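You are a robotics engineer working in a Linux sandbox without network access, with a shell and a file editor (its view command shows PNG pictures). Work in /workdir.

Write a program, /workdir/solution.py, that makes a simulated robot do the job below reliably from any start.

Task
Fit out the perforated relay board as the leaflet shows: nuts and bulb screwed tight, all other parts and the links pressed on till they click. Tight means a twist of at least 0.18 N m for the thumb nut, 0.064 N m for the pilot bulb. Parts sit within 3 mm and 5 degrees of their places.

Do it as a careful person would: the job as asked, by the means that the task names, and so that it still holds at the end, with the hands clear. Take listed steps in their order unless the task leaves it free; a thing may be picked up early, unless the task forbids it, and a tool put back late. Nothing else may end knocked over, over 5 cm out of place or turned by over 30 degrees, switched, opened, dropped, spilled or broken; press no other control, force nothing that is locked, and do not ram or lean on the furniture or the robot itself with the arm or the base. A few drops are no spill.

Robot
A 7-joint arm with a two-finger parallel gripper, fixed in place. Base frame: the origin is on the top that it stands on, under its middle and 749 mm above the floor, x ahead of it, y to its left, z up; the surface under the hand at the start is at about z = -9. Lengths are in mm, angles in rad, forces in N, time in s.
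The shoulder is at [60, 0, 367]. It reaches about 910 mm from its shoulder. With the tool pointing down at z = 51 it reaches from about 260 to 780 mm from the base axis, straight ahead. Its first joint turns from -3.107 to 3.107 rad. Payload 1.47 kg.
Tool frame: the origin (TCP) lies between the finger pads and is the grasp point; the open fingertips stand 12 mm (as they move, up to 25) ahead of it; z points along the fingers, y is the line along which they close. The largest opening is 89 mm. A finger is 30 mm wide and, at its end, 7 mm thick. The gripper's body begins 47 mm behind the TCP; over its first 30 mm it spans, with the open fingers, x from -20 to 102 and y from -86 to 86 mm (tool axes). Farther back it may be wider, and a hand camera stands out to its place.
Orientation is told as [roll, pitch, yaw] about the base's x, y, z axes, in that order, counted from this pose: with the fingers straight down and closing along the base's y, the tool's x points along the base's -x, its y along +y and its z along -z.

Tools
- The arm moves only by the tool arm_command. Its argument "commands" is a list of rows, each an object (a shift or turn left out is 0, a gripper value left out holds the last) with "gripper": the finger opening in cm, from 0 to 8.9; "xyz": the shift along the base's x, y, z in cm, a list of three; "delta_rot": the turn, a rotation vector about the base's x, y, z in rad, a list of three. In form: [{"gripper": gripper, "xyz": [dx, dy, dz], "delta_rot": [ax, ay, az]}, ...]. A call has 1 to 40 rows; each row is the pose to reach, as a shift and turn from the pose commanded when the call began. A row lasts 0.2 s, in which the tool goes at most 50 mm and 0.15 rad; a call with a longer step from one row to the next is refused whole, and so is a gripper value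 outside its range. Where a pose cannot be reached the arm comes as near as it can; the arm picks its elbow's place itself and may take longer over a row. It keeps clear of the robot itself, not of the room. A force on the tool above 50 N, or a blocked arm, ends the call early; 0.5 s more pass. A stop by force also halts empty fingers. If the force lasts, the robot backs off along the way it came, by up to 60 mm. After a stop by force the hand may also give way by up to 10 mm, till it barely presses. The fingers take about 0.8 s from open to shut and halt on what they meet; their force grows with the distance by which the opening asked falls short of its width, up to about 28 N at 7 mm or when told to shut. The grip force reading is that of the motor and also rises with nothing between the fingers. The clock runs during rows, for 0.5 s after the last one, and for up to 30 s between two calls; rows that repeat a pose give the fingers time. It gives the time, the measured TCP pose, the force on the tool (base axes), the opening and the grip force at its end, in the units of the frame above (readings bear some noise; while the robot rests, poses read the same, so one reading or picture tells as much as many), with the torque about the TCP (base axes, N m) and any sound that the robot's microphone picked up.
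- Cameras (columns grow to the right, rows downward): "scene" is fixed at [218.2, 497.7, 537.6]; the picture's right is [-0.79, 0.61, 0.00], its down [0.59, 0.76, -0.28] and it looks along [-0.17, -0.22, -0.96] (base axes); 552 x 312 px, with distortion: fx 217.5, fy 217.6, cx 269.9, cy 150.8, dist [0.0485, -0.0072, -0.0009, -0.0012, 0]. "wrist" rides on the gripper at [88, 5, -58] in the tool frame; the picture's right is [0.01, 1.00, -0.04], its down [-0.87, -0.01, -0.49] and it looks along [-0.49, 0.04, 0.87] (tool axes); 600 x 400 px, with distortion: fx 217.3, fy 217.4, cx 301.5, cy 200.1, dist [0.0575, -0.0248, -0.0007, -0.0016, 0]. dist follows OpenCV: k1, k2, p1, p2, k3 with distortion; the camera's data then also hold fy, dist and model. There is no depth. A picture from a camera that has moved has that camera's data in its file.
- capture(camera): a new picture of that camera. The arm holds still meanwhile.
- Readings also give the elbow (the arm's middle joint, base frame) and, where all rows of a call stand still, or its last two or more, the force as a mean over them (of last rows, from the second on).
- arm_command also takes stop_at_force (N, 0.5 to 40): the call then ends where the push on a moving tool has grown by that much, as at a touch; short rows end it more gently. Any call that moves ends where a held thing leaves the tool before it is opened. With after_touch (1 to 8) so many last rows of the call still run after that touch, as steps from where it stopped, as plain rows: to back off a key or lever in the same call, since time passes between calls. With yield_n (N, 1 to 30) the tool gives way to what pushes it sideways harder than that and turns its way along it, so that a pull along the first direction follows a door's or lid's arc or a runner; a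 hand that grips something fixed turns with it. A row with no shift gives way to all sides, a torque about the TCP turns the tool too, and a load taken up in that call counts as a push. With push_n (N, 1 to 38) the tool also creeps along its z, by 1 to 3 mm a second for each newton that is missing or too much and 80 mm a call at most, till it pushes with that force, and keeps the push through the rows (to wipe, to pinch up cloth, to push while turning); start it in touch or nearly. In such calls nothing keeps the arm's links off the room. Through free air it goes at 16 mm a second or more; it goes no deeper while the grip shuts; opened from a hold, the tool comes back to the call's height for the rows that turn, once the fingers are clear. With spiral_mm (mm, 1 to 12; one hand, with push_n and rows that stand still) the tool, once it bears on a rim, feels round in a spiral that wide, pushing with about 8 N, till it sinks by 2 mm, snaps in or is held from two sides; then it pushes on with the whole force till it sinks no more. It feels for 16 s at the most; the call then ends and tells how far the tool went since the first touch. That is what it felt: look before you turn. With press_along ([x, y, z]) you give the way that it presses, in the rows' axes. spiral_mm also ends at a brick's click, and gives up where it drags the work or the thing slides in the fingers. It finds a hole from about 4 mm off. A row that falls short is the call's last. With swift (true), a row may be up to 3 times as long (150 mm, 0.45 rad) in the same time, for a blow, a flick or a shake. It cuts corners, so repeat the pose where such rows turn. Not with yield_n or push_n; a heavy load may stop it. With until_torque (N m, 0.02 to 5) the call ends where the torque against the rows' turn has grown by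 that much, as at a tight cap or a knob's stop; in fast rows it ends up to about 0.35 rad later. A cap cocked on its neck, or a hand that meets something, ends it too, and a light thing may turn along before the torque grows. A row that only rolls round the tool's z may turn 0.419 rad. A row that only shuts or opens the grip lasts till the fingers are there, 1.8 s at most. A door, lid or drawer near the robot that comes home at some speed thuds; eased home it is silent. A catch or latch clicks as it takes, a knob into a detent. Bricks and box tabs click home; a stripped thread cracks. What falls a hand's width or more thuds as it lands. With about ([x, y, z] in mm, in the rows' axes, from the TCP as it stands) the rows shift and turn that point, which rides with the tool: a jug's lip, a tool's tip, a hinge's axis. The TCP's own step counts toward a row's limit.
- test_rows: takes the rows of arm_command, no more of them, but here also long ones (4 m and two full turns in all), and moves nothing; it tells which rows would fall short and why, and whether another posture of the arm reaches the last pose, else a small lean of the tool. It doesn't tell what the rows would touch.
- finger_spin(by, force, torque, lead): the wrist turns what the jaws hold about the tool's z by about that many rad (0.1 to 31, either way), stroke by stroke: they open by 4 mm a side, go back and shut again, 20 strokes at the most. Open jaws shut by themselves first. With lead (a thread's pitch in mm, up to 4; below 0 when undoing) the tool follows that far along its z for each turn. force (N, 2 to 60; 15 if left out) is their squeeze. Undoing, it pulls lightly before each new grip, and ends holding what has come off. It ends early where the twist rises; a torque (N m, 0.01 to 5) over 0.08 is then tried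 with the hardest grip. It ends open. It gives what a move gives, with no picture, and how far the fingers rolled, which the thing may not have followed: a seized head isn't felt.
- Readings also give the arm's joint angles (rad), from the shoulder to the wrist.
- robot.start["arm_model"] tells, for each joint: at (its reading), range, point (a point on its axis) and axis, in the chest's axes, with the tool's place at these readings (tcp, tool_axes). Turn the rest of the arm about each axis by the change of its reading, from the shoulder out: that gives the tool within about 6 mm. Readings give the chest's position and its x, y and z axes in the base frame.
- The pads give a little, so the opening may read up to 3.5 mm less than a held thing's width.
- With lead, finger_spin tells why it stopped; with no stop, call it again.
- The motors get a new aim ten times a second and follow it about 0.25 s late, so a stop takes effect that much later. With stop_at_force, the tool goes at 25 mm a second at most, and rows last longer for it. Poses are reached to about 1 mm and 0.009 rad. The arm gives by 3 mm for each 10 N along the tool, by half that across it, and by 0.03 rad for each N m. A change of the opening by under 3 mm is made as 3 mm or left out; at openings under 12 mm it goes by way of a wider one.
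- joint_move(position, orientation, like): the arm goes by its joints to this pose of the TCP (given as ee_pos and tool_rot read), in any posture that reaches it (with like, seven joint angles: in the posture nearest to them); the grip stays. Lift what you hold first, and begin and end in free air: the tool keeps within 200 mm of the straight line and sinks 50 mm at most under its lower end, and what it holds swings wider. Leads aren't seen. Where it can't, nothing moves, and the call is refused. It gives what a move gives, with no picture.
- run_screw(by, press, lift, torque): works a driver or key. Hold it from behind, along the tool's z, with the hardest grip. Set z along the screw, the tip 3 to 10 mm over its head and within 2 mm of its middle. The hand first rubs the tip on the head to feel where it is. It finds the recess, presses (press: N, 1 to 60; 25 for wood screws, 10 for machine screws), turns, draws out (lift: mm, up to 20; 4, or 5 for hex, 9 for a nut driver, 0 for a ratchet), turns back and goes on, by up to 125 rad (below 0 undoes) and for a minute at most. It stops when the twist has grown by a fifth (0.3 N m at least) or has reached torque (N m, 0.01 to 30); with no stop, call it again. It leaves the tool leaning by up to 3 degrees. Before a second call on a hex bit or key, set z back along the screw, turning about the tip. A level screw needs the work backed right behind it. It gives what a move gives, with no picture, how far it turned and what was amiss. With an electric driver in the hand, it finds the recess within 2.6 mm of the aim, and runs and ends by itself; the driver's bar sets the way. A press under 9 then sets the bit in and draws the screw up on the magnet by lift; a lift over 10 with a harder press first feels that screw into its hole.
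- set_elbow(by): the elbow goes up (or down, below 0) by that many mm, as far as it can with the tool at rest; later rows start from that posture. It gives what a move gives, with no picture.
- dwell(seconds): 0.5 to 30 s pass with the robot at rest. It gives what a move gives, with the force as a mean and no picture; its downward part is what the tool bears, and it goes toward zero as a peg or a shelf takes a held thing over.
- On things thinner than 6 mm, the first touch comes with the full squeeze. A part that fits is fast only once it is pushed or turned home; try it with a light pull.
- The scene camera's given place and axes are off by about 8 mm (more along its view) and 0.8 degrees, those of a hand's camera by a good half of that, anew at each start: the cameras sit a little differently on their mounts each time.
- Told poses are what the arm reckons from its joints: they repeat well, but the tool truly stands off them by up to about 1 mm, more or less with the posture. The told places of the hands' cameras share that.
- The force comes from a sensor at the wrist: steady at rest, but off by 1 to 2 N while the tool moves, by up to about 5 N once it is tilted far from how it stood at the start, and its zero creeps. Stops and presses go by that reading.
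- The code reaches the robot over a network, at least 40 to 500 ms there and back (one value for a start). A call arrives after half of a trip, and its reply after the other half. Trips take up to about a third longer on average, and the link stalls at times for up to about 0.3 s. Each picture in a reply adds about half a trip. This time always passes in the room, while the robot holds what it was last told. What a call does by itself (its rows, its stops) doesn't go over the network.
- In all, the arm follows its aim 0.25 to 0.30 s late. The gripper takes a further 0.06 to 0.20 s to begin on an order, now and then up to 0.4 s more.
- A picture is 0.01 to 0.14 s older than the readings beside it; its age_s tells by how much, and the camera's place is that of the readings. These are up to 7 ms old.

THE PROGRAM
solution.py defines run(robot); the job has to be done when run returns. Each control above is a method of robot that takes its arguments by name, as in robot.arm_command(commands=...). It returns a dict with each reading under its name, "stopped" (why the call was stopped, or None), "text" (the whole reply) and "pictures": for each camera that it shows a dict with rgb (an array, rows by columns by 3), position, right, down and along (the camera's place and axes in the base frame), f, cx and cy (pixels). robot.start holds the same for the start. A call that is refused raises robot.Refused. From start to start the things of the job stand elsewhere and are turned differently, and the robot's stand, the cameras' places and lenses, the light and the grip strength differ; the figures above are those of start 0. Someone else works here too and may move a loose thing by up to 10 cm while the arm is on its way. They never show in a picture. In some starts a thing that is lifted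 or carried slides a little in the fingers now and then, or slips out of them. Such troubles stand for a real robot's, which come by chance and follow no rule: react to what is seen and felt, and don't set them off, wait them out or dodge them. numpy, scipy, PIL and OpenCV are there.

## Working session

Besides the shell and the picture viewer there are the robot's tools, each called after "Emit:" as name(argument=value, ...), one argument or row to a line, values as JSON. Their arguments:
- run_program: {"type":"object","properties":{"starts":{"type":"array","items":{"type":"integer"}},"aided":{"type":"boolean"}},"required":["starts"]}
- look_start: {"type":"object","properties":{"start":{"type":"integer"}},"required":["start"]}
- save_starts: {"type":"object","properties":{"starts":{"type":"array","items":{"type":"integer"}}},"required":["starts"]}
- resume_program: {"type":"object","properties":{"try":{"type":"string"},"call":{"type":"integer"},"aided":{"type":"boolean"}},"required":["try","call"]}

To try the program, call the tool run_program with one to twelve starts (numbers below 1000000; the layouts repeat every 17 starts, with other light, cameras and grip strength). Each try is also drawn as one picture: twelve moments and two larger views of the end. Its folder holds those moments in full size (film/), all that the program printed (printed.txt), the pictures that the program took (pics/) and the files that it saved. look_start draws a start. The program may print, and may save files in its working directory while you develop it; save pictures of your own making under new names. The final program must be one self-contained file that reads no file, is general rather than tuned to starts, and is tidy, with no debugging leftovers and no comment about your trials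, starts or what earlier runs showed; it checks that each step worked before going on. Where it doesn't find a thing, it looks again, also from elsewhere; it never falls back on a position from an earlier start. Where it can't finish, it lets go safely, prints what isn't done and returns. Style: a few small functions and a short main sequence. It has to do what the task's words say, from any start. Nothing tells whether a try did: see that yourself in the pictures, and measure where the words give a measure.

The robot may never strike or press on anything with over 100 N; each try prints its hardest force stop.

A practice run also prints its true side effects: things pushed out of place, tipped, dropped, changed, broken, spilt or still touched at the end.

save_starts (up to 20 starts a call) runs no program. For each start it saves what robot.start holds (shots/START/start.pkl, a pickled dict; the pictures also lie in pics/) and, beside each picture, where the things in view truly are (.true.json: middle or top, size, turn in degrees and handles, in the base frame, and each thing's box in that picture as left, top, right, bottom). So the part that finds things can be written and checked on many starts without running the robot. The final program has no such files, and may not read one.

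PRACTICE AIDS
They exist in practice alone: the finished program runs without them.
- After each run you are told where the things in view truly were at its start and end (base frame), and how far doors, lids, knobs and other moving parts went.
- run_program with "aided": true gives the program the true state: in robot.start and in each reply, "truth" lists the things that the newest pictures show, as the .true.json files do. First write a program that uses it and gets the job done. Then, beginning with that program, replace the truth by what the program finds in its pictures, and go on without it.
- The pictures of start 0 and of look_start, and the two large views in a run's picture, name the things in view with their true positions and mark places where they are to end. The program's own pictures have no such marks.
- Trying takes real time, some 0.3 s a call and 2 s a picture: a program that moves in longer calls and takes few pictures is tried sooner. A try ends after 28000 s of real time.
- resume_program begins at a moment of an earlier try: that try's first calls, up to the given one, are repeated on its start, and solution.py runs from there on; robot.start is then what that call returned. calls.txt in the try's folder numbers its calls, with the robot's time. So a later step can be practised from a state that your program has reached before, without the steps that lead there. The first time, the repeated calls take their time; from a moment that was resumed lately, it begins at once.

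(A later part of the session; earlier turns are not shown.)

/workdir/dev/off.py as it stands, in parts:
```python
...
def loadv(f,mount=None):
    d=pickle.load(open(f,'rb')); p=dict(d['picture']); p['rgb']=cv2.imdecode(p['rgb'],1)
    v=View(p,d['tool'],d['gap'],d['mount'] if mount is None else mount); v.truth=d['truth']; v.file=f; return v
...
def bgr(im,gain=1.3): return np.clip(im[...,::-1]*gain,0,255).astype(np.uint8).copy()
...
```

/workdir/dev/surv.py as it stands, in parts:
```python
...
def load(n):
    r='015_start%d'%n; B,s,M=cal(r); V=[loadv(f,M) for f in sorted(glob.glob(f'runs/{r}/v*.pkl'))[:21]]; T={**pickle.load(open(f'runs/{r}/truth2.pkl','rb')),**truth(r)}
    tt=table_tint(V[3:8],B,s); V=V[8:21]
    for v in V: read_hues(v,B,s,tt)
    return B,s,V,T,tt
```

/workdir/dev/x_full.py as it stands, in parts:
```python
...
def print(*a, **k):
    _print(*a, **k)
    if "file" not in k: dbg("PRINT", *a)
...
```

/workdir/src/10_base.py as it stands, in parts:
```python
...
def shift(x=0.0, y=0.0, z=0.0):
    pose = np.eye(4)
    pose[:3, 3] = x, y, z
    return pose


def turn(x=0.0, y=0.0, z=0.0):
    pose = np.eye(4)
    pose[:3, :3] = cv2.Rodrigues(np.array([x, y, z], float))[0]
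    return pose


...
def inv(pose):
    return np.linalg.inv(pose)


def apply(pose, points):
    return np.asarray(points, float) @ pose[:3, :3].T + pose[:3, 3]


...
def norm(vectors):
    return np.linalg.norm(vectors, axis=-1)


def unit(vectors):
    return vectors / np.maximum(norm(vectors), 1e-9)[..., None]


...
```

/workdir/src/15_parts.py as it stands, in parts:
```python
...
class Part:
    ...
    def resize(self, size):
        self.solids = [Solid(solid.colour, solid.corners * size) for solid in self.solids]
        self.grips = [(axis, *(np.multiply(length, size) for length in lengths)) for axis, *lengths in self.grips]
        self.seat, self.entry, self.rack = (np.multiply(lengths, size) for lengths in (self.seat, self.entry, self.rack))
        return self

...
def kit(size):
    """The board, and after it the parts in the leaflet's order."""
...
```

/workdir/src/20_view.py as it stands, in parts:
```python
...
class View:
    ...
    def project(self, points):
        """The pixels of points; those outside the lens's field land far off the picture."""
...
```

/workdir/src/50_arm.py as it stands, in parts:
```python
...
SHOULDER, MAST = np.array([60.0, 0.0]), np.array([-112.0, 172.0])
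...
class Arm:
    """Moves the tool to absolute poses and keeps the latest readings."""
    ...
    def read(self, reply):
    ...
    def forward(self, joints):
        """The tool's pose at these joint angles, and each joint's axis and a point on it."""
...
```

```bash
cd /workdir
cat > tmp/t16.py <<'E'
exec(open('dev/off.py').read())
import re
class R: start=pickle.load(open('shots/0/start.pkl','rb'))
arm=Arm(R)
def parse(l):
    a,b=l.split('->'); A=[np.array(x.split(),float) for x in re.findall(r'\[([^\]]*)\]',a)]; B=[np.array(x.split(),float) for x in re.findall(r'\[([^\]]*)\]',b.split('|')[0])]
    return A,B
rows=[];ys=[];info=[]
for n in (34,41,45,46):
    L=[l for l in open(f'runs/017_start{n}/log.txt') if '->' in l]
    for i,l in enumerate(L):
        if 'yield_n' in l and 'snap' in l and ' n2 ' in L[i+1] and ' n1 ' in L[i+2]:
            _,(P,r,F,T,J)=parse(l); (e,*_),(P2,r2,F2,T2,_)=parse(L[i+1]); (d,*_),(Q,q,F0,T0,_)=parse(L[i+3])
            _,ax,pt=arm.forward(J); tcp=arm.forward(J)[0][:3,3]; Jm=np.c_[np.cross(ax,tcp-pt),ax].T
            for p,rr,f,t,c in ((P,r,F,T,Q-d-e),(P2,r2,F2,T2,Q-d)):
                W=np.r_[f-F0,(t-T0)*1000]; dr=(Rotation.from_euler('xyz',rr)*Rotation.from_euler('xyz',q).inv()).as_rotvec()
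                tau=Jm.T@W; X=Jm*tau
                X=np.c_[X[:,0]+X[:,1],X[:,2]+X[:,3]+X[:,4],X[:,5]+X[:,6],W*[0,0,1,0,0,0],W*[1,1,0,0,0,0],W*[0,0,0,1,1,1]]
                s=np.array([1,1,1,150,150,150]); rows.append(X*s[:,None]); ys.append(np.r_[p-c,dr]*s); info.append((n,l.split()[0],norm(p[:2]-SHOULDER),W[2],unit(p[:2]-SHOULDER)))
X=np.vstack(rows);y=np.hstack(ys); k=np.linalg.lstsq(X/np.abs(X).max(0),y,rcond=None)[0]/np.abs(X).max(0)
print(len(rows),['%.3g'%x for x in k],'rms',np.sqrt(((y-X@k).reshape(-1,6)**2).mean(0)),'raw',np.sqrt((y.reshape(-1,6)**2).mean(0)))
for x,yy,i in list(zip(rows,ys,info))[::8]: print(i[:2],'r %.0f F %.0f'%i[2:4],'out %.1f z %.1f'%(yy[:2]@i[4],yy[2]),'model %.1f %.1f'%((x@k)[:2]@i[4],(x@k)[2]))
E
python3 tmp/t16.py
```

```text
112 ['1.11e-06', '1.13e-06', '1.03e-06', '0.25', '0.148', '1.72e-05'] rms [0.64 0.6  0.85 0.5  0.5  0.31] raw [3.08 2.91 6.78 1.07 1.29 0.3 ]
(34, '213') r 381 F 21 out 5.1 z 10.8 model 4.4 8.9
(34, '358') r 318 F 21 out 4.9 z 9.1 model 3.7 7.5
(34, '526') r 358 F 10 out 2.8 z 5.6 model 2.4 4.1
(34, '673') r 229 F 35 out 3.0 z 9.6 model 1.1 10.0
(41, '253') r 322 F 17 out 4.7 z 8.5 model 4.3 7.2
(41, '403') r 348 F 35 out 8.5 z 16.8 model 8.6 16.2
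(41, '939') r 229 F 12 out 1.1 z 4.7 model 2.2 3.7
(41, '1219') r 231 F 24 out 2.9 z 6.6 model 2.6 7.3
(45, '313') r 471 F 23 out 6.5 z 13.7 model 7.4 14.5
(45, '491') r 407 F 13 out 2.2 z 6.1 model 2.8 7.0
(45, '666') r 375 F 23 out 4.5 z 10.7 model 5.0 9.8
(46, '248') r 321 F 19 out 3.2 z 7.9 model 3.6 7.6
(46, '392') r 357 F 13 out 2.8 z 6.9 model 2.7 5.5
(46, '562') r 290 F 12 out 3.0 z 4.7 model 2.6 4.8
```

```bash
cd /workdir; grep -n "refine .* link\|refine bulb\|refine fuse carrier" runs/017_start41/log.txt | head -8 | cut -c1-130; cat > tmp/t17.py <<'E'
exec(open('dev/off.py').read())
r='runs/017_start41/'; S=pickle.load(open(sorted(glob.glob(r+'state*'))[0],'rb')); B=S['board']; s=S['size']
K=kit(s)[1:]; P=S['parts'][11]['pose']; T=shift(393,105,4)@turn(z=np.radians(-129))
fs=sorted(glob.glob(r+'v*')); vs=[loadv(f) for f in fs[8:25]]
def crop(v,P):
    im=bgr(v.rgb); u=v.project(apply(P,(0,0,20))); return cv2.resize(cv2.getRectSubPix(im,(100,100),tuple(u.tolist())),None,fx=3,fy=3)
def vis(P): return [v for v in sorted(vs,key=lambda v:norm((v.pose-P)[:2,3])) if (abs(v.project(P[:3,3])-v.centre)<v.centre).all()][:5]
cv2.imwrite('tmp/a.png',np.vstack([np.hstack(([crop(v,Q) for v in vis(Q)]+[np.zeros((300,300,3),np.uint8)]*5)[:5]) for Q in (P,T)])); print(vs[0].focal)
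E
python3 tmp/t17.py
```

```text
78:   # refine bulb s0.87 q0.53 d1.3 terr - (118.1 -578.0 -0.3)
79:   # refine fuse carrier s0.95 q0.88 d0.8 terr - (76.1 -543.7 6.1)
82:   # refine green link s0.90 q0.65 d1.3 terr (-0.7 -0.9 1.5 -2.2 0.0) (346.7 44.7 3.1)
83:   # refine red link s0.86 q0.63 d1.8 terr (0.1 0.4 -0.2 0.2 0.0) (368.3 75.4 4.8)
86:   # refine yellow link s0.86 q0.35 d6.2 terr (-689.0 -164.0 -3.9 83.8 0.0) (91.8 -534.8 8.7)
87:   # refine blue link s0.96 q0.83 d1.6 terr (-0.8 0.4 1.2 -0.9 0.0) (416.0 134.7 3.4)
988:   # refine blue link s0.95 q0.84 d1.2 terr (-0.5 0.6 0.6 0.2 0.0) (416.1 135.1 4.0)
1031:   # refine yellow link s0.77 q0.35 d4.6 terr (-691.3 -173.3 -5.2 -77.1 0.0) (95.8 -543.5 10.1)
[157.1 157.2]
```

```bash
cd /workdir && wc -l src/*.py && cat src/10_base.py src/15_parts.py
```

```text
   91 src/10_base.py
  177 src/15_parts.py
   92 src/20_view.py
   62 src/30_fit.py
   66 src/35_light.py
   56 src/37_find.py
  198 src/50_arm.py
  106 src/55_board.py
  130 src/60_bench.py
   66 src/70_plan.py
  157 src/80_work.py
 1201 total
"""Fits out the relay practice board as its leaflet shows, using the hand camera, touch and sound.

Lengths are in mm, angles in rad, forces in N; poses are 4x4 matrices in the robot's base frame.
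"""
import re
from dataclasses import dataclass, field
from functools import cached_property, lru_cache
from itertools import product

import cv2
import numpy as np
from scipy import ndimage
from scipy.optimize import least_squares
from scipy.spatial import ConvexHull
from scipy.spatial.transform import Rotation

PI = np.pi


class Trouble(Exception):
    """A step did not work."""


# ---------------------------------------------------------------- geometry

def shift(x=0.0, y=0.0, z=0.0):
    pose = np.eye(4)
    pose[:3, 3] = x, y, z
    return pose


def turn(x=0.0, y=0.0, z=0.0):
    pose = np.eye(4)
    pose[:3, :3] = cv2.Rodrigues(np.array([x, y, z], float))[0]
    return pose


def nudge(step):
    """The pose made of a shift and a rotation vector."""
    return shift(*step[:3]) @ turn(*step[3:6])


def inv(pose):
    return np.linalg.inv(pose)


def apply(pose, points):
    return np.asarray(points, float) @ pose[:3, :3].T + pose[:3, 3]


def rotvec(pose):
    return Rotation.from_matrix(pose[:3, :3]).as_rotvec()


def steps(pose):
    """The shift and the rotation vector of a pose."""
    return np.r_[pose[:3, 3], rotvec(pose)]


def norm(vectors):
    return np.linalg.norm(vectors, axis=-1)


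def unit(vectors):
    return vectors / np.maximum(norm(vectors), 1e-9)[..., None]


def wrap(angle):
    return (angle + PI) % (2 * PI) - PI


def heading(pose):
    """The direction of a pose's x axis, seen from above."""
    return np.arctan2(pose[1, 0], pose[0, 0])


def tilt(pose):
    return np.arccos(np.clip(pose[2, 2], -1, 1))


def grid(*axes):
    return np.stack(np.meshgrid(*axes, indexing="ij"), -1).astype(float)


def best_of(pairs):
    """The pair with the highest score."""
    return max(pairs, key=lambda pair: pair[0])


DOWN = turn(x=PI)
TOOL_ZERO = turn(y=PI)


# ---------------------------------------------------------------- the parts, at their nominal size

COLOURS = {  # red, green and blue where the board's grey reads 100
    "grey": (96, 95, 91), "steel": (104, 104, 102), "slate": (87, 85, 82), "black": (36, 35, 33),
    "cream": (131, 127, 119), "white": (140, 138, 132), "sky": (52, 76, 106), "blue": (40, 52, 92),
    "green": (45, 78, 43), "lime": (109, 133, 69), "yellow": (130, 103, 30), "orange": (135, 72, 27),
    "red": (114, 39, 33), "brown": (85, 50, 39), "brass": (80, 62, 32), "bronze": (38, 21, 7), "copper": (82, 57, 40),
    "wood": (82, 63, 44)}
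SIDES = (-1, 1)
BOARD = (165, 120, 16)  # half its length, half its width, its height


class Solid:
    """A convex body of one colour."""

    def __init__(self, colour, corners):
        self.colour, self.corners = colour, np.reshape(corners, (-1, 3)).astype(float)
        self.planes = np.unique(ConvexHull(self.corners).equations.round(4), axis=0)

    def hit(self, origins, rays):
        """How far each ray goes to the solid (inf if it misses), and the normal there."""
        slopes = rays @ self.planes[:, :3].T + 1e-9
        lengths = -(origins @ self.planes[:, :3].T + self.planes[:, 3]) / slopes
        entries = np.where(slopes < 0, lengths, 0)
        entry, leave = entries.max(-1), np.where(slopes > 0, lengths, np.inf).min(-1)
        return np.where(entry < leave, entry, np.inf), self.planes[entries.argmax(-1), :3]


def corners_of(solids):
    return np.vstack([solid.corners for solid in solids])


def box(colour, *spans, bevel=0):
    """A box from its three spans; a single number is half of a centred span."""
    corners = np.array(list(product(*(span if np.ndim(span) else (-span, span) for span in spans))))
    return Solid(colour, corners - bevel * np.sign(corners - corners.mean(0)) * (1 - np.eye(3))[:, None])


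def spun(colour, outline, x=0, y=0):
    """A body of revolution from pairs of radius and height."""
    return Solid(colour, [(x + r * np.cos(a), y + r * np.sin(a), z) for r, z in outline for a in np.arange(20) * PI / 10])


def peg(colour, radius, low, high, x=0, y=0):
    return spun(colour, [(radius, low), (radius, high)], x, y)


def relay(colour):
    return [box(colour, 22.6, (-11.5, 31), (57, 80)), box(colour, 22.6, (0, 31), (11, 57)), box("black", 22.6, 29.5, (0, 11)),
            box(colour, 22.6, (-30.8, -17), (11, 41.5)), box("black", 22.5, (-17, 0), (11, 57)),
            box("grey", 22.6, (1.5, 22.5), (77, 80.8)), box("grey", 22.6, (22.4, 31), (77, 82.7)),
            peg("blue", 5, 80, 85, -13.2, 11.7), peg("red", 2.8, 80, 82.5, .5, 11), peg("green", 3.3, 80, 84, 13, 8),
            box("black", (6, 19.7), (14.6, 22.4), (80, 81.1)),
            *(peg(ring, radius, z, z + rise, x, y) for ring, radius, rise in (("orange", 3.6, .8), ("black", 1.4, .9))
              for xs, y, z in (((-15.7, -5.2, 5.2, 15.7), -5.3, 80), ((-16, 0, 16), -24.4, 41.5)) for x in xs),
            *(box("copper", (x - 1, x + 1), (31, 46), (64.3, 66.3)) for x in (-12, 1.3, 14.5))]


def block(colour, label):
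    body = [(x, side * y, z) for x in (-7.5, 7.5) for side in SIDES for y, z in ((24, 7), (24, 30), (17.2, 44))]
    return [Solid(colour, body), box(colour, 7.5, (18.5, 24), (0, 7)), box(colour, 7.5, (-24, -18.5), (0, 7)),
            box(label, 7, 4.1, (43, 44.2)), *(peg("steel", 3.8, 43, 44.5, 0, y) for y in (-10.5, 10.5))]


def cover(colour):
    return [spun(colour, [(8.1, 0), (8.1, 10), (7.1, 11)])]


def link(colour, half):
    bend = [shift(z=34.8 - half) @ turn(y=-a) for a in np.linspace(0, PI, 7)]
    ring = [(half + 2.1 * np.cos(a), 2.1 * np.sin(a), 0) for a in np.arange(8) * PI / 4]
    rings = [apply(pose, ring) for pose in [shift(z=10), *bend, shift(z=10) @ turn(y=PI)]]
    return [*(Solid(colour, pair) for pair in zip(rings, rings[1:])), *(peg("copper", 1.3, 0, 10, x) for x in (-half, half))]


RAIL = [box("steel", 150, 13.5, (0, 1)),
        *(box("steel", 150, (side * 12.5, side * y), (z, 7.5)) for side in SIDES for y, z in ((13.5, 0), (17.5, 6.5))),
        *(peg("black", 2.7, 1, 13.5, x) for x in (-84, -14)), *(peg("orange", 2.7, 1, 13.5, x) for x in (40, 70, 100))]
NUT = [peg("black", 12.6, 8, 17.7), peg("brass", 6.7, 0, 8)]
FUSE_BASE = [box("cream", 12.7, 27.8, (0, 10.6), bevel=.8), box("brass", 7.3, 7.2, (10, 12)),
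             *(box("cream", 12.5, (side * 7.2, side * 20.7), (9, 20.8)) for side in SIDES),
             *(box("cream", (side * 7.3, side * 12.5), 8, (9, 20.8)) for side in SIDES),
             *(peg("steel", 2.8, 10, 12, 0, y) for y in (-23.7, 23.7))]
BREAKER = [box("black", 16.5, 33, (0, 26.2), bevel=2), box("red", 6.7, (-13.4, -2.7), (26, 34.6)),
           box("white", 13.1, (3.5, 11.6), (26, 26.6)), *(peg("steel", 3, 26, 27, x, y) for x in (-8, 8) for y in (-25, 25))]
SWITCH = [box("cream", 17.4, 26, (0, 16.7), bevel=2.5), box("lime", 6.9, (-8.7, 19.1), (16, 21.4)),
          peg("steel", 2.4, 16, 18, 0, -17.7)]
LAMPHOLDER = [box("cream", 23, 23, (0, 11.3), bevel=3.3), spun("cream", [(20, 11), (12, 18)]), peg("cream", 12.5, 17, 31.3),
              peg("bronze", 7.4, 31, 31.4), *(peg("steel", 2.6, 10, 11.8, x, y) for x in (-17, 17) for y in (-17, 17))]
BULB = [spun("orange", [(6.2, 19.8), (11.3, 29), (13.8, 37), (14.1, 44), (13.2, 51), (9.9, 56.5), (4, 60)]),
        peg("steel", 6.2, 0, 20)]
CARRIER = [box("brown", 9.8, 17.9, (9, 24.7), bevel=.8), box("white", 4.2, 8.3, (24, 24.9)), peg("brass", 5, 0, 9)]
ROUND = 24
X, Y = 0, 1


@dataclass(eq=False)
class Part:
    """One part of the kit. Its frame stands under it, and is turned like its host's once it is in place."""
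    name: str
    solids: list
    folds: int = 1  # how many turns about its z look alike
    grips: list = ()  # each: the axis to close along, the width, the point to hold and how far the fingertips go past it
    host: "Part" = None
    seat: tuple = (0, 0, 0)  # its place in the host's frame
    entry: tuple = (0, 0)  # heights over the seat: where it meets the host's rim, and below which it has gone in
    rack: tuple = (0, 0, 0, 0)  # what it is laid out on: half the length and width, the height, and that of its foot
    thread: tuple = None  # the torque to reach and the lead
    clicks: bool = True
    pose: np.ndarray = None
    rack_pose: np.ndarray = None
    mounted: bool = False
    failed_grasps: list = field(default_factory=list)

    def resize(self, size):
        self.solids = [Solid(solid.colour, solid.corners * size) for solid in self.solids]
        self.grips = [(axis, *(np.multiply(length, size) for length in lengths)) for axis, *lengths in self.grips]
        self.seat, self.entry, self.rack = (np.multiply(lengths, size) for lengths in (self.seat, self.entry, self.rack))
        return self

    @property
    def goal(self):
        return self.host.pose @ shift(*self.seat)

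    @property
    def corners(self):
        return corners_of(self.solids)

    def alike(self, pose):
        """The poses that cannot be told from this one."""
        return [pose @ turn(z=2 * PI * k / self.folds) for k in range(self.folds)]


def kit(size):
    """The board, and after it the parts in the leaflet's order."""
    board = Part("board", [box("grey", *BOARD[:2], (-BOARD[2], 0)), *(peg("steel", 3, 0, 14, x, 52) for x in (-135, 135))])
    rail = Part("rail", RAIL, 1, [(Y, 35, (x, 0, 7), 5.3) for x in (0, 30, -30, 60, -60)], board, (0, 52, 0), (14, 5),
                rack=(120, 13, 10, 11.5), clicks=False)
    nuts = [Part(f"{side} nut", NUT, ROUND, [(X, 25.2, (0, 0, 14), 4.5)], board, (x, 52, 1), (12, 8.5), thread=(0.27, 0.7))
            for side, x in (("left", -135), ("right", 135))]
    relays = [Part(f"{name} relay", relay(colour), 1, [(X, 45.2, (0, 0, 60), 15)], rail, (x, 0, 1), (12.5, 10))
              for name, colour, x in (("grey", "grey", -84), ("blue", "sky", -14))]
    blocks = [Part(f"{name} block", block(colour, label), 2, [(Y, 48, (0, 0, 25), 8), (X, 15, (0, 0, 36), 16)], rail,
                   (x, 0, 1), (6.5, 3.5))
              for name, colour, label, x in (("grey", "slate", "white", 40), ("blue", "blue", "white", 70),
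                                             ("green", "green", "yellow", 100))]
    covers = [Part(f"{colour} cover", cover(colour), ROUND, [(X, 16.2, (0, 0, 7), 3.5)], host, (-13.2, 11.6, 80.5), (4.5, 2.7))
              for colour, host in zip(("red", "white"), relays)]
    links = [Part(f"{colour} link", link(colour, half), 2, [(X, 2 * half + 4.2, (0, 0, 25), 8), (Y, 4.2, (0, 0, 28), 6)],
                  host, seat, (10.5, 6), rack=(24, 12, 21, 9))
             for colour, half, host, seat in zip(("blue", "yellow", "red", "green"), (5.2, 5.2, 8, 8), relays * 2,
                                                 [(0, -5.3, 73)] * 2 + [(-8, -24.4, 34.5), (8, -24.4, 34.5)])]
    front = [Part(name, solids, folds, grips, board, (x, -62, 0), (10, 6.5)) for name, solids, folds, grips, x in (
        ("fuse base", FUSE_BASE, 2, [(X, 25.4, (0, 0, 15), 10), (Y, 55.6, (0, 0, 6), 4)], -118),
        ("breaker", BREAKER, 1, [(X, 33, (0, 0, 19), 12), (Y, 66, (0, 0, 19), 12)], -46),
        ("switch", SWITCH, 1, [(X, 34.8, (0, 0, 10), 7), (Y, 52, (0, 0, 10), 7)], 30),
        ("lampholder", LAMPHOLDER, 4, [(X, 46, (0, 0, 5), 3), (X, 25, (0, 0, 26), 7)], 110))]
    bulb = Part("bulb", BULB, ROUND, [(X, 28.2, (0, 0, 40), 10)], front[3], (0, 0, 13.5), (18, 9),
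                rack=(26, 26, 19, 4), thread=(0.1, 2.0))
    carrier = Part("fuse carrier", CARRIER, 2, [(X, 19.6, (0, 0, 19), 6), (Y, 35.8, (0, 0, 19), 6)], front[0],
                   (0, 0, 12.3), (9.7, 8), rack=(26, 26, 19, 11))
    return [part.resize(size) for part in (board, rail, *nuts, *relays, *blocks, *covers, *links, *front, bulb, carrier)]


def fingertip(gap):
    """How far the fingertips stand ahead of the TCP."""
    return np.sqrt(55 ** 2 - (gap / 2 - 9) ** 2) - 29.9


def hand(gap):
    """The spans of the boxes that make up the hand's half on the tool's +y side."""
    side, tip = gap / 2, fingertip(gap)
    return np.array([[(-15, 15), (side, side + 8), (-60, tip)], [(-19, 19), (side, side + 17), (-60, tip - 36)],
                     [(-19, 19), (side, side + 34), (-60, tip - 48)], [(-20, 20), (-1, side + 50), (-90, -47)],
                     [(0, 104), (-1, 40), (-110, -47)], [(-48, 48), (-1, 55), (-280, -77)]])
```

```bash
cd /workdir && cat src/50_arm.py src/60_bench.py
```

```text
# ---------------------------------------------------------------- the arm

SHOULDER, MAST = np.array([60.0, 0.0]), np.array([-112.0, 172.0])
STAND = [box("black", (-165, 139), (-132, 218), (62, 116)), peg("black", 117, -20, 12), peg("black", 100, 0, 62)], np.eye(4)
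WRIST = (0, 0, -247)  # in the tool's frame
LEVERS = np.array([500, 500, 500, 450, 250, 250, 120])  # about how far each joint moves the hand for a rad
OPEN, RELEASE = 88.0, 2.5  # the widest opening, and how far each finger goes back to let go


def azimuth(point):
    return np.arctan2(*(point[:2] - SHOULDER)[::-1])


def within(point, inset=0.0):
    """The point, moved that far inside the range of the upright tool."""
    radius = np.clip(norm(point[:2] - SHOULDER), 205 + inset, 745 - inset)
    side = min(azimuth(point), 1.8 - inset / radius)
    return np.r_[SHOULDER + radius * np.array([np.cos(side), np.sin(side)]), point[2]]


def upright(point, spin=0.0):
    """The tool pointing down at a point, its camera turned by spin from the side away from the arm."""
    return shift(*point[:3]) @ turn(z=azimuth(point) + spin) @ DOWN


def raised(pose, height):
    """The pose itself if it is that high, or else the one that is that high above it."""
    wrist, rise = apply(pose, WRIST), height - pose[2, 3]
    return shift(*(within(wrist, rise / 5) - wrist)[:2], rise) @ pose if rise > 0 else pose


def between(start, end, step=45.0, swing=0.14):
    """Poses along the straight way from start to end, one for each row."""
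    way, spin = end[:3, 3] - start[:3, 3], rotvec(inv(start) @ end)
    count = int(np.ceil(max(norm(way) / step, norm(spin) / swing, 1e-6)))
    return [shift(*way * k / count) @ start @ turn(*spin * k / count) for k in range(1, count + 1)]


def path_through(stops):
    return [pose for a, b in zip(stops, stops[1:]) if not np.allclose(a, b, atol=1e-3) for pose in between(a, b)]


@lru_cache(64)
def hand_points(width, slack=0.0, step=4.0):
    """Points of the hand, in the tool's frame, as it opens from a width by the slack on each side."""
    points = []
    for spans, coarse in zip(hand(width), (1, 2, 3, 3, 3, 6)):
        spans[1, 1] += slack
        points.append(grid(*(np.linspace(a, b, 2 + int((b - a) / step / coarse)) for a, b in spans)).reshape(-1, 3))
    return np.vstack([np.vstack(points) * [1, side, 1] for side in SIDES])


def clearance(points, things, enough, upward=1):
    """How far the points keep from the things, up to enough; room above a thing counts upward times."""
    for solids, pose in things:
        corners = apply(pose, corners_of(solids))
        near = apply(inv(pose), points[((points > corners.min(0) - enough) & (points < corners.max(0) + enough)).all(1)])
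        for solid in solids if len(near) else ():
            planes = solid.planes / norm(solid.planes[:, :3] @ pose[:3, :3].T / [1, 1, upward])[:, None]
            enough = min(enough, (near @ planes[:, :3].T + planes[:, 3]).max(1).min())
            if enough <= 0:
                return 0
    return enough


class Arm:
    """Moves the tool to absolute poses and keeps the latest readings."""

    def __init__(self, robot):
        self.robot, self.model = robot, robot.start["arm_model"]
        self.chest = shift(*robot.start["chest position"])
        self.mount, self.sounds = np.eye(4), []
        self.read(robot.start)

    def read(self, reply):
        self.reply = reply
        self.pose = shift(*reply["ee_pos"])
        self.pose[:3, :3] = Rotation.from_euler("xyz", reply["tool_rot"]).as_matrix() @ TOOL_ZERO[:3, :3]
        self.gap, self.force = reply["finger_gap"], np.array(reply["wrist_force"])
        self.joints = np.array(reply["joint angles"])
        self.aim, self.free_moves = self.pose, 0
        return reply

    def call(self, control, **arguments):
        reply = getattr(self.robot, control)(**arguments)
        self.sounds += re.findall(r"snap|pop|thud|crack", "".join(re.findall("heard.*", reply["text"])))
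        return self.read(reply) if "ee_pos" in reply else reply

    def rows(self, poses, gap=None, **options):
        """Runs through the poses. The commanded pose that rows count from is averaged over the free moves."""
        for first in range(0, len(poses), 40):
            batch, count = poses[first:first + 40], self.free_moves + 1
            commands = [{"xyz": ((pose - self.aim)[:3, 3] / 10).tolist(), "delta_rot": rotvec(pose @ inv(self.aim)).tolist(),
                         **({} if gap is None else {"gripper": float(np.clip(gap, 0, OPEN)) / 10})} for pose in batch]
            if self.call("arm_command", commands=commands, **options)["stopped"]:
                break
            miss = steps(inv(batch[-1]) @ self.pose)
            if norm(miss[:3]) < 1.8 and norm(miss[3:]) < 0.016:
                self.aim, self.free_moves = batch[-1] @ nudge(miss / min(count + 1, 4)), count
        return self.reply

    def move(self, pose, gap=None, step=45.0, rest=1, **options):
        return self.rows(between(self.aim, pose, step) + [pose] * rest, gap, **options)

    def lower(self, distance, step=1.5, force=4):
        """Goes down until something is touched."""
        return self.rows(between(self.aim, shift(z=-distance) @ self.aim, step), stop_at_force=force)

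    def lift(self, distance, gap=None):
        return self.rows(between(self.aim, shift(z=distance) @ self.aim, 8), gap)

    def forward(self, joints):
        """The tool's pose at these joint angles, and each joint's axis and a point on it."""
        pose, axes, points = self.chest, [], []
        for angle, axis, point in zip(joints - self.model["at"], np.array(self.model["axis"]), np.array(self.model["point"])):
            axes.append(pose[:3, :3] @ axis)
            points.append(apply(pose, point))
            pose = pose @ shift(*point) @ turn(*axis * angle) @ shift(*-point)
        tool = shift(*self.model["tcp"])
        tool[:3, :3] = np.array(self.model["tool_axes"]).T
        return pose @ tool, np.array(axes), np.array(points)

    def solve(self, pose, joints, margins=0.0):
        """The joint angles near these that reach the pose, or None."""
        low, high = (np.array(self.model["range"]) + np.outer(margins, [1, -1])).T
        for _ in range(40):
            joints = np.clip(joints, low, high)
            tool, axes, points = self.forward(joints)
            error = np.r_[(pose - tool)[:3, 3] / 300, rotvec(pose @ inv(tool))]
            if norm(error) < 1e-3:
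                return joints
            slopes = np.c_[np.cross(axes, tool[:3, 3] - points) / 300, axes].T
            step = np.linalg.pinv(slopes) @ error
            slopes[:, (joints <= low) & (step < 0) | (joints >= high) & (step > 0)] = 0
            step = slopes.T @ np.linalg.solve(slopes @ slopes.T + 1e-4 * np.eye(6), error)
            joints = joints + step * min(1, 0.4 / norm(step))
        return None

    def posture(self, pose):
        """Joint angles that reach the pose with the elbow high and the arm clear of its column and mast, or None."""
        wrist = apply(pose, WRIST)
        side = azimuth(wrist)
        seed = np.array([min(side, 1.3), 0.3, max(side - 1.3, 0), 2.2, 0, 0.6, wrap(side - heading(pose))])
        joints = self.solve(pose, seed, [.1, .1, .1, .03, .1, .1, .2]) if norm(wrist[:2] - SHOULDER) > 200 else None
        if joints is None:
            return None
        points = self.forward(joints)[2][:, :2]
        return joints if norm(np.linspace(points[1:], points[:-1]) - MAST).min() > 118 and norm(points[4] - SHOULDER) > 124 else None

    def sweep(self, start, end):
        """The tool's poses as the joints go evenly from start to end."""
        return [self.forward(joints)[0] for joints in np.linspace(start, end, 2 + int(norm((end - start) * LEVERS) / 30))]

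    def swing(self, pose, joints):
        """Goes to the pose by the joints, in short legs."""
        for left in range(1 + int(norm((joints - self.joints)[:6]) / 1.4), 0, -1):
            stop = self.joints + (joints - self.joints) / left
            tool = self.forward(stop)[0] if left > 1 else pose
            angles = Rotation.from_matrix((tool @ TOOL_ZERO)[:3, :3]).as_euler("xyz")
            try:
                self.call("joint_move", position=tool[:3, 3].tolist(), orientation=angles.tolist(), like=stop.tolist())
            except self.robot.Refused:
                self.rows(path_through([self.aim, *self.sweep(self.joints, stop)[1:-1], tool]) + [tool])
            self.check_at(tool)

    def check_at(self, pose):
        if self.reply["stopped"] or norm((pose - self.pose)[:3, 3]) > 15:
            raise Trouble(f"the arm did not get there ({self.reply['stopped']})")

    def travel(self, pose, floor, things=(STAND,), gap=None, load=()):
        """Goes up until the hand and its load will clear the floor's height and the things, across, and down to the pose."""
        points, posture = np.vstack([hand_points(self.gap, 0, 12), *load]), self.posture(pose)
        if posture is None:
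            raise Trouble("out of reach")
        for height in min(self.aim[2, 3], pose[2, 3]) + np.arange(0, 400, 15):
            start, end = raised(self.aim, height), raised(pose, height)
            first, last = self.solve(start, self.joints), self.solve(end, posture)
            if first is not None and last is not None and all(
                    swept[:, 2].min() > floor and clearance(swept, things, 15) >= 15
                    for swept in (apply(tool, points) for tool in self.sweep(first, last))):
                break
        else:
            raise Trouble("there is no free way")
        if start is not self.aim:
            self.move(start, rest=0)
            self.check_at(start)
        self.swing(end, last)
        if end is not pose or gap is not None and abs(gap - self.gap) > 1:
            self.move(pose, gap)
            self.check_at(pose)

    def look(self):
        return View(self.call("capture", camera="wrist")["pictures"]["wrist"], self.pose, self.gap, self.mount)

    def look_from(self, pose, floor):
        self.travel(pose, floor)
        return self.look()


# ---------------------------------------------------------------- the bench: where things are, and moving among them

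SURVEY = [(-400, 1, (-170, -50, 70, 180)), (-220, -1, (160, 70, -50, -170)), (0, -1, (-150,)),
          (220, 1, (-170, -50, 70, 160)), (400, -1, (180, 70, -50, -170))]  # each: x, the camera's side, and the ys
LEAFLET = [Solid("white", [(x, y, z) for x in (-235, 235) for y, z in ((190, 0), (410, 0), (360, 290))])]


class Bench:
    """Knows the board and the parts, looks at them and moves the hand among them."""

    def __init__(self, arm, board, size, tint):
        self.arm, self.size, self.tint = arm, size, tint
        self.board, *self.parts = kit(size)
        self.board.pose, self.table = board, board @ shift(z=-BOARD[2])
        self.hold = None

    def things(self, *left_out):
        """The solids and pose of all that stands on the table, without the racks."""
        known = [part for part in (self.board, *self.parts) if part.pose is not None and part not in left_out]
        return [STAND, (LEAFLET, self.table), *((part.solids, part.pose) for part in known)]

    def racks(self):
        return [([box("wood", *part.rack[:2], np.array([0, part.rack[2]]) - part.rack[3])], part.rack_pose)
                for part in self.parts if part.rack_pose is not None]

    def obstacles(self, *left_out):
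        table, mast = box("wood", 900, 900, (-99, 0)), peg("black", 45, 0, 1000, *MAST)
        return [([table], self.table), ([mast], np.eye(4)), *self.things(*left_out), *self.racks()]

    def loose(self):
        return [part for part in self.parts if not part.mounted and not (self.hold and self.hold.part is part)]

    def go(self, pose, gap=None):
        """Travels to the pose; on a long way it keeps above all loose parts, wherever they may be."""
        far = norm((pose - self.arm.pose)[:2, 3]) > 120
        floor = self.table[2, 3] + 12 + far * max((part.rack[3] + part.corners[:, 2].max() for part in self.loose()), default=0)
        self.arm.travel(pose, floor, self.obstacles(self.hold and self.hold.part), gap, self.hold.points() if self.hold else ())

    def look(self):
        view = self.arm.look()
        read_hues(view, self.board.pose, self.size, self.tint)
        return view

    def look_at(self, point, spin, distance, back, lean=0.0):
        """Looks at a point from the nearest free pose to the one that is that far above it and back from it."""
        points, things = hand_points(self.arm.gap, 0, 12), self.obstacles()
        for rise, inset in sorted(product(range(0, 150, 15), range(0, 200, 20)), key=sum):
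            pose = upright(within(point + [0, 0, rise], inset)) @ turn(y=lean) @ turn(z=-spin) @ shift(-back, 0, -distance)
            if clearance(apply(pose, points), things, 20) >= 20 and self.arm.posture(pose) is not None:
                self.go(pose)
                return self.look()
        raise Trouble("there is no place to look from")

    def look_down(self, point, side=1):
        lean = np.clip((norm(point[:2] - SHOULDER) - 250) / 300, 0, 0.35)
        return self.look_at(np.r_[point[:2], self.table[2, 3] + 150], 0.8 * side, 0, 65, lean)

    def close_ups(self, part):
        """Views of the part from three sides."""
        length, top = abs(part.corners[:, 0]).max(), apply(part.pose, part.corners)[:, 2].max()
        return [self.look_at(np.r_[apply(part.pose, (k * max(length - 40, 0), 0, 0))[:2], top], 1.8 * k, 45, 45 - 30 * abs(k))
                for k in np.array([-1, 0, 1]) * np.copysign(1, self.arm.joints[6])]

    def sights(self, views, things):
        """Each view with the depth of what may hide a part in it."""
        return [(view, np.minimum(view.fingers, depth_of(view, things))) for view in views]

    def racked(self, part, pose):
        return bool(part.rack[3]) and not part.mounted and tilt(pose) < 0.3

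    def refine(self, part, pose, views):
        """Matches the part to the views and notes its pose; tells how well it fits."""
        standing = not part.mounted and not self.racked(part, pose)
        doubt = np.array([4, 4, .3, .002, .002, .15] if standing else [4, 4, 2, .05, .05, .15])
        doubt[5] *= 1e-3 if part.folds == ROUND else 1
        quality, part.pose = match(self.sights(views, self.things(part) + self.racks()), part.solids, pose, doubt)
        if self.racked(part, part.pose):
            part.rack_pose = part.pose
        return quality

    def survey(self):
        """Looks over the whole table and finds the loose parts, large ones first."""
        views = [self.look_down(apply(self.table, (x, y, 0)), side) for x, side, ys in SURVEY for y in ys]
        for part in self.loose():
            part.pose = None
        for part in sorted(self.loose(), key=lambda part: round(ConvexHull(part.corners).volume))[::-1]:
            _, pose = search(self.sights(views, self.things()), part.solids, shift(z=part.rack[3]), 2 * PI / part.folds,
                             self.table, (560, 280))
            self.refine(part, pose, sorted(views, key=lambda view: norm((view.pose - pose)[:2, 3]))[:5])

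    def seek(self, part):
        """Looks for the part around the place where it was last."""
        ground = shift(*part.pose[:2, 3], self.table[2, 3])
        views = [self.look_down(apply(ground @ turn(z=k * PI / 2), (70, 0, 0)), (-1) ** k) for k in range(4)]
        _, part.pose = search(self.sights(views, self.things(part)), part.solids, shift(z=part.rack[3]), 2 * PI / part.folds,
                              ground, (170, 170))

    def measure(self, part):
        """Looks closely at the part; tells whether it is where it was thought to be."""
        views, score, pose = self.close_ups(part), 1, part.pose
        if not part.mounted:
            ground = shift(*pose[:2, 3])
            score, pose = search(self.sights(views, self.things(part, self.board)), part.solids, inv(ground) @ pose,
                                 2 * PI, ground, (16, 16))
        return score > 0.3 and self.refine(part, pose, views) > (0.1 if part.mounted else 0.3)

    def locate(self, part):
        """Measures the part, looking for it first nearby and then everywhere if it is gone."""
        for look_again in (lambda: None, lambda: self.seek(part), self.survey):
            look_again()
            if self.measure(part):
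                return
        raise Trouble("not found")

    def shows(self, view, part):
        """Whether the view shows the part where it was thought to be, or cannot tell."""
        quality, pose = match(self.sights([view], self.things(part) + self.racks()), part.solids, part.pose,
                              [2, 2, .1, .001, .001, .01], (2, 1, 1))
        return quality == 0 or quality > 0.15 and norm((pose - part.pose)[:3, 3]) < 3.5

    def check_around(self, part):
        """Makes sure of the loose parts near this one."""
        near = [other for other in self.loose() if other is not part and not other.rack[3]
                and norm((other.pose - part.pose)[:2, 3]) < 170]
        view = self.look_down(part.pose[:3, 3], -np.copysign(1, self.arm.joints[6])) if near else None
        for other in near:
            if not self.shows(view, other):
                self.locate(other)
```

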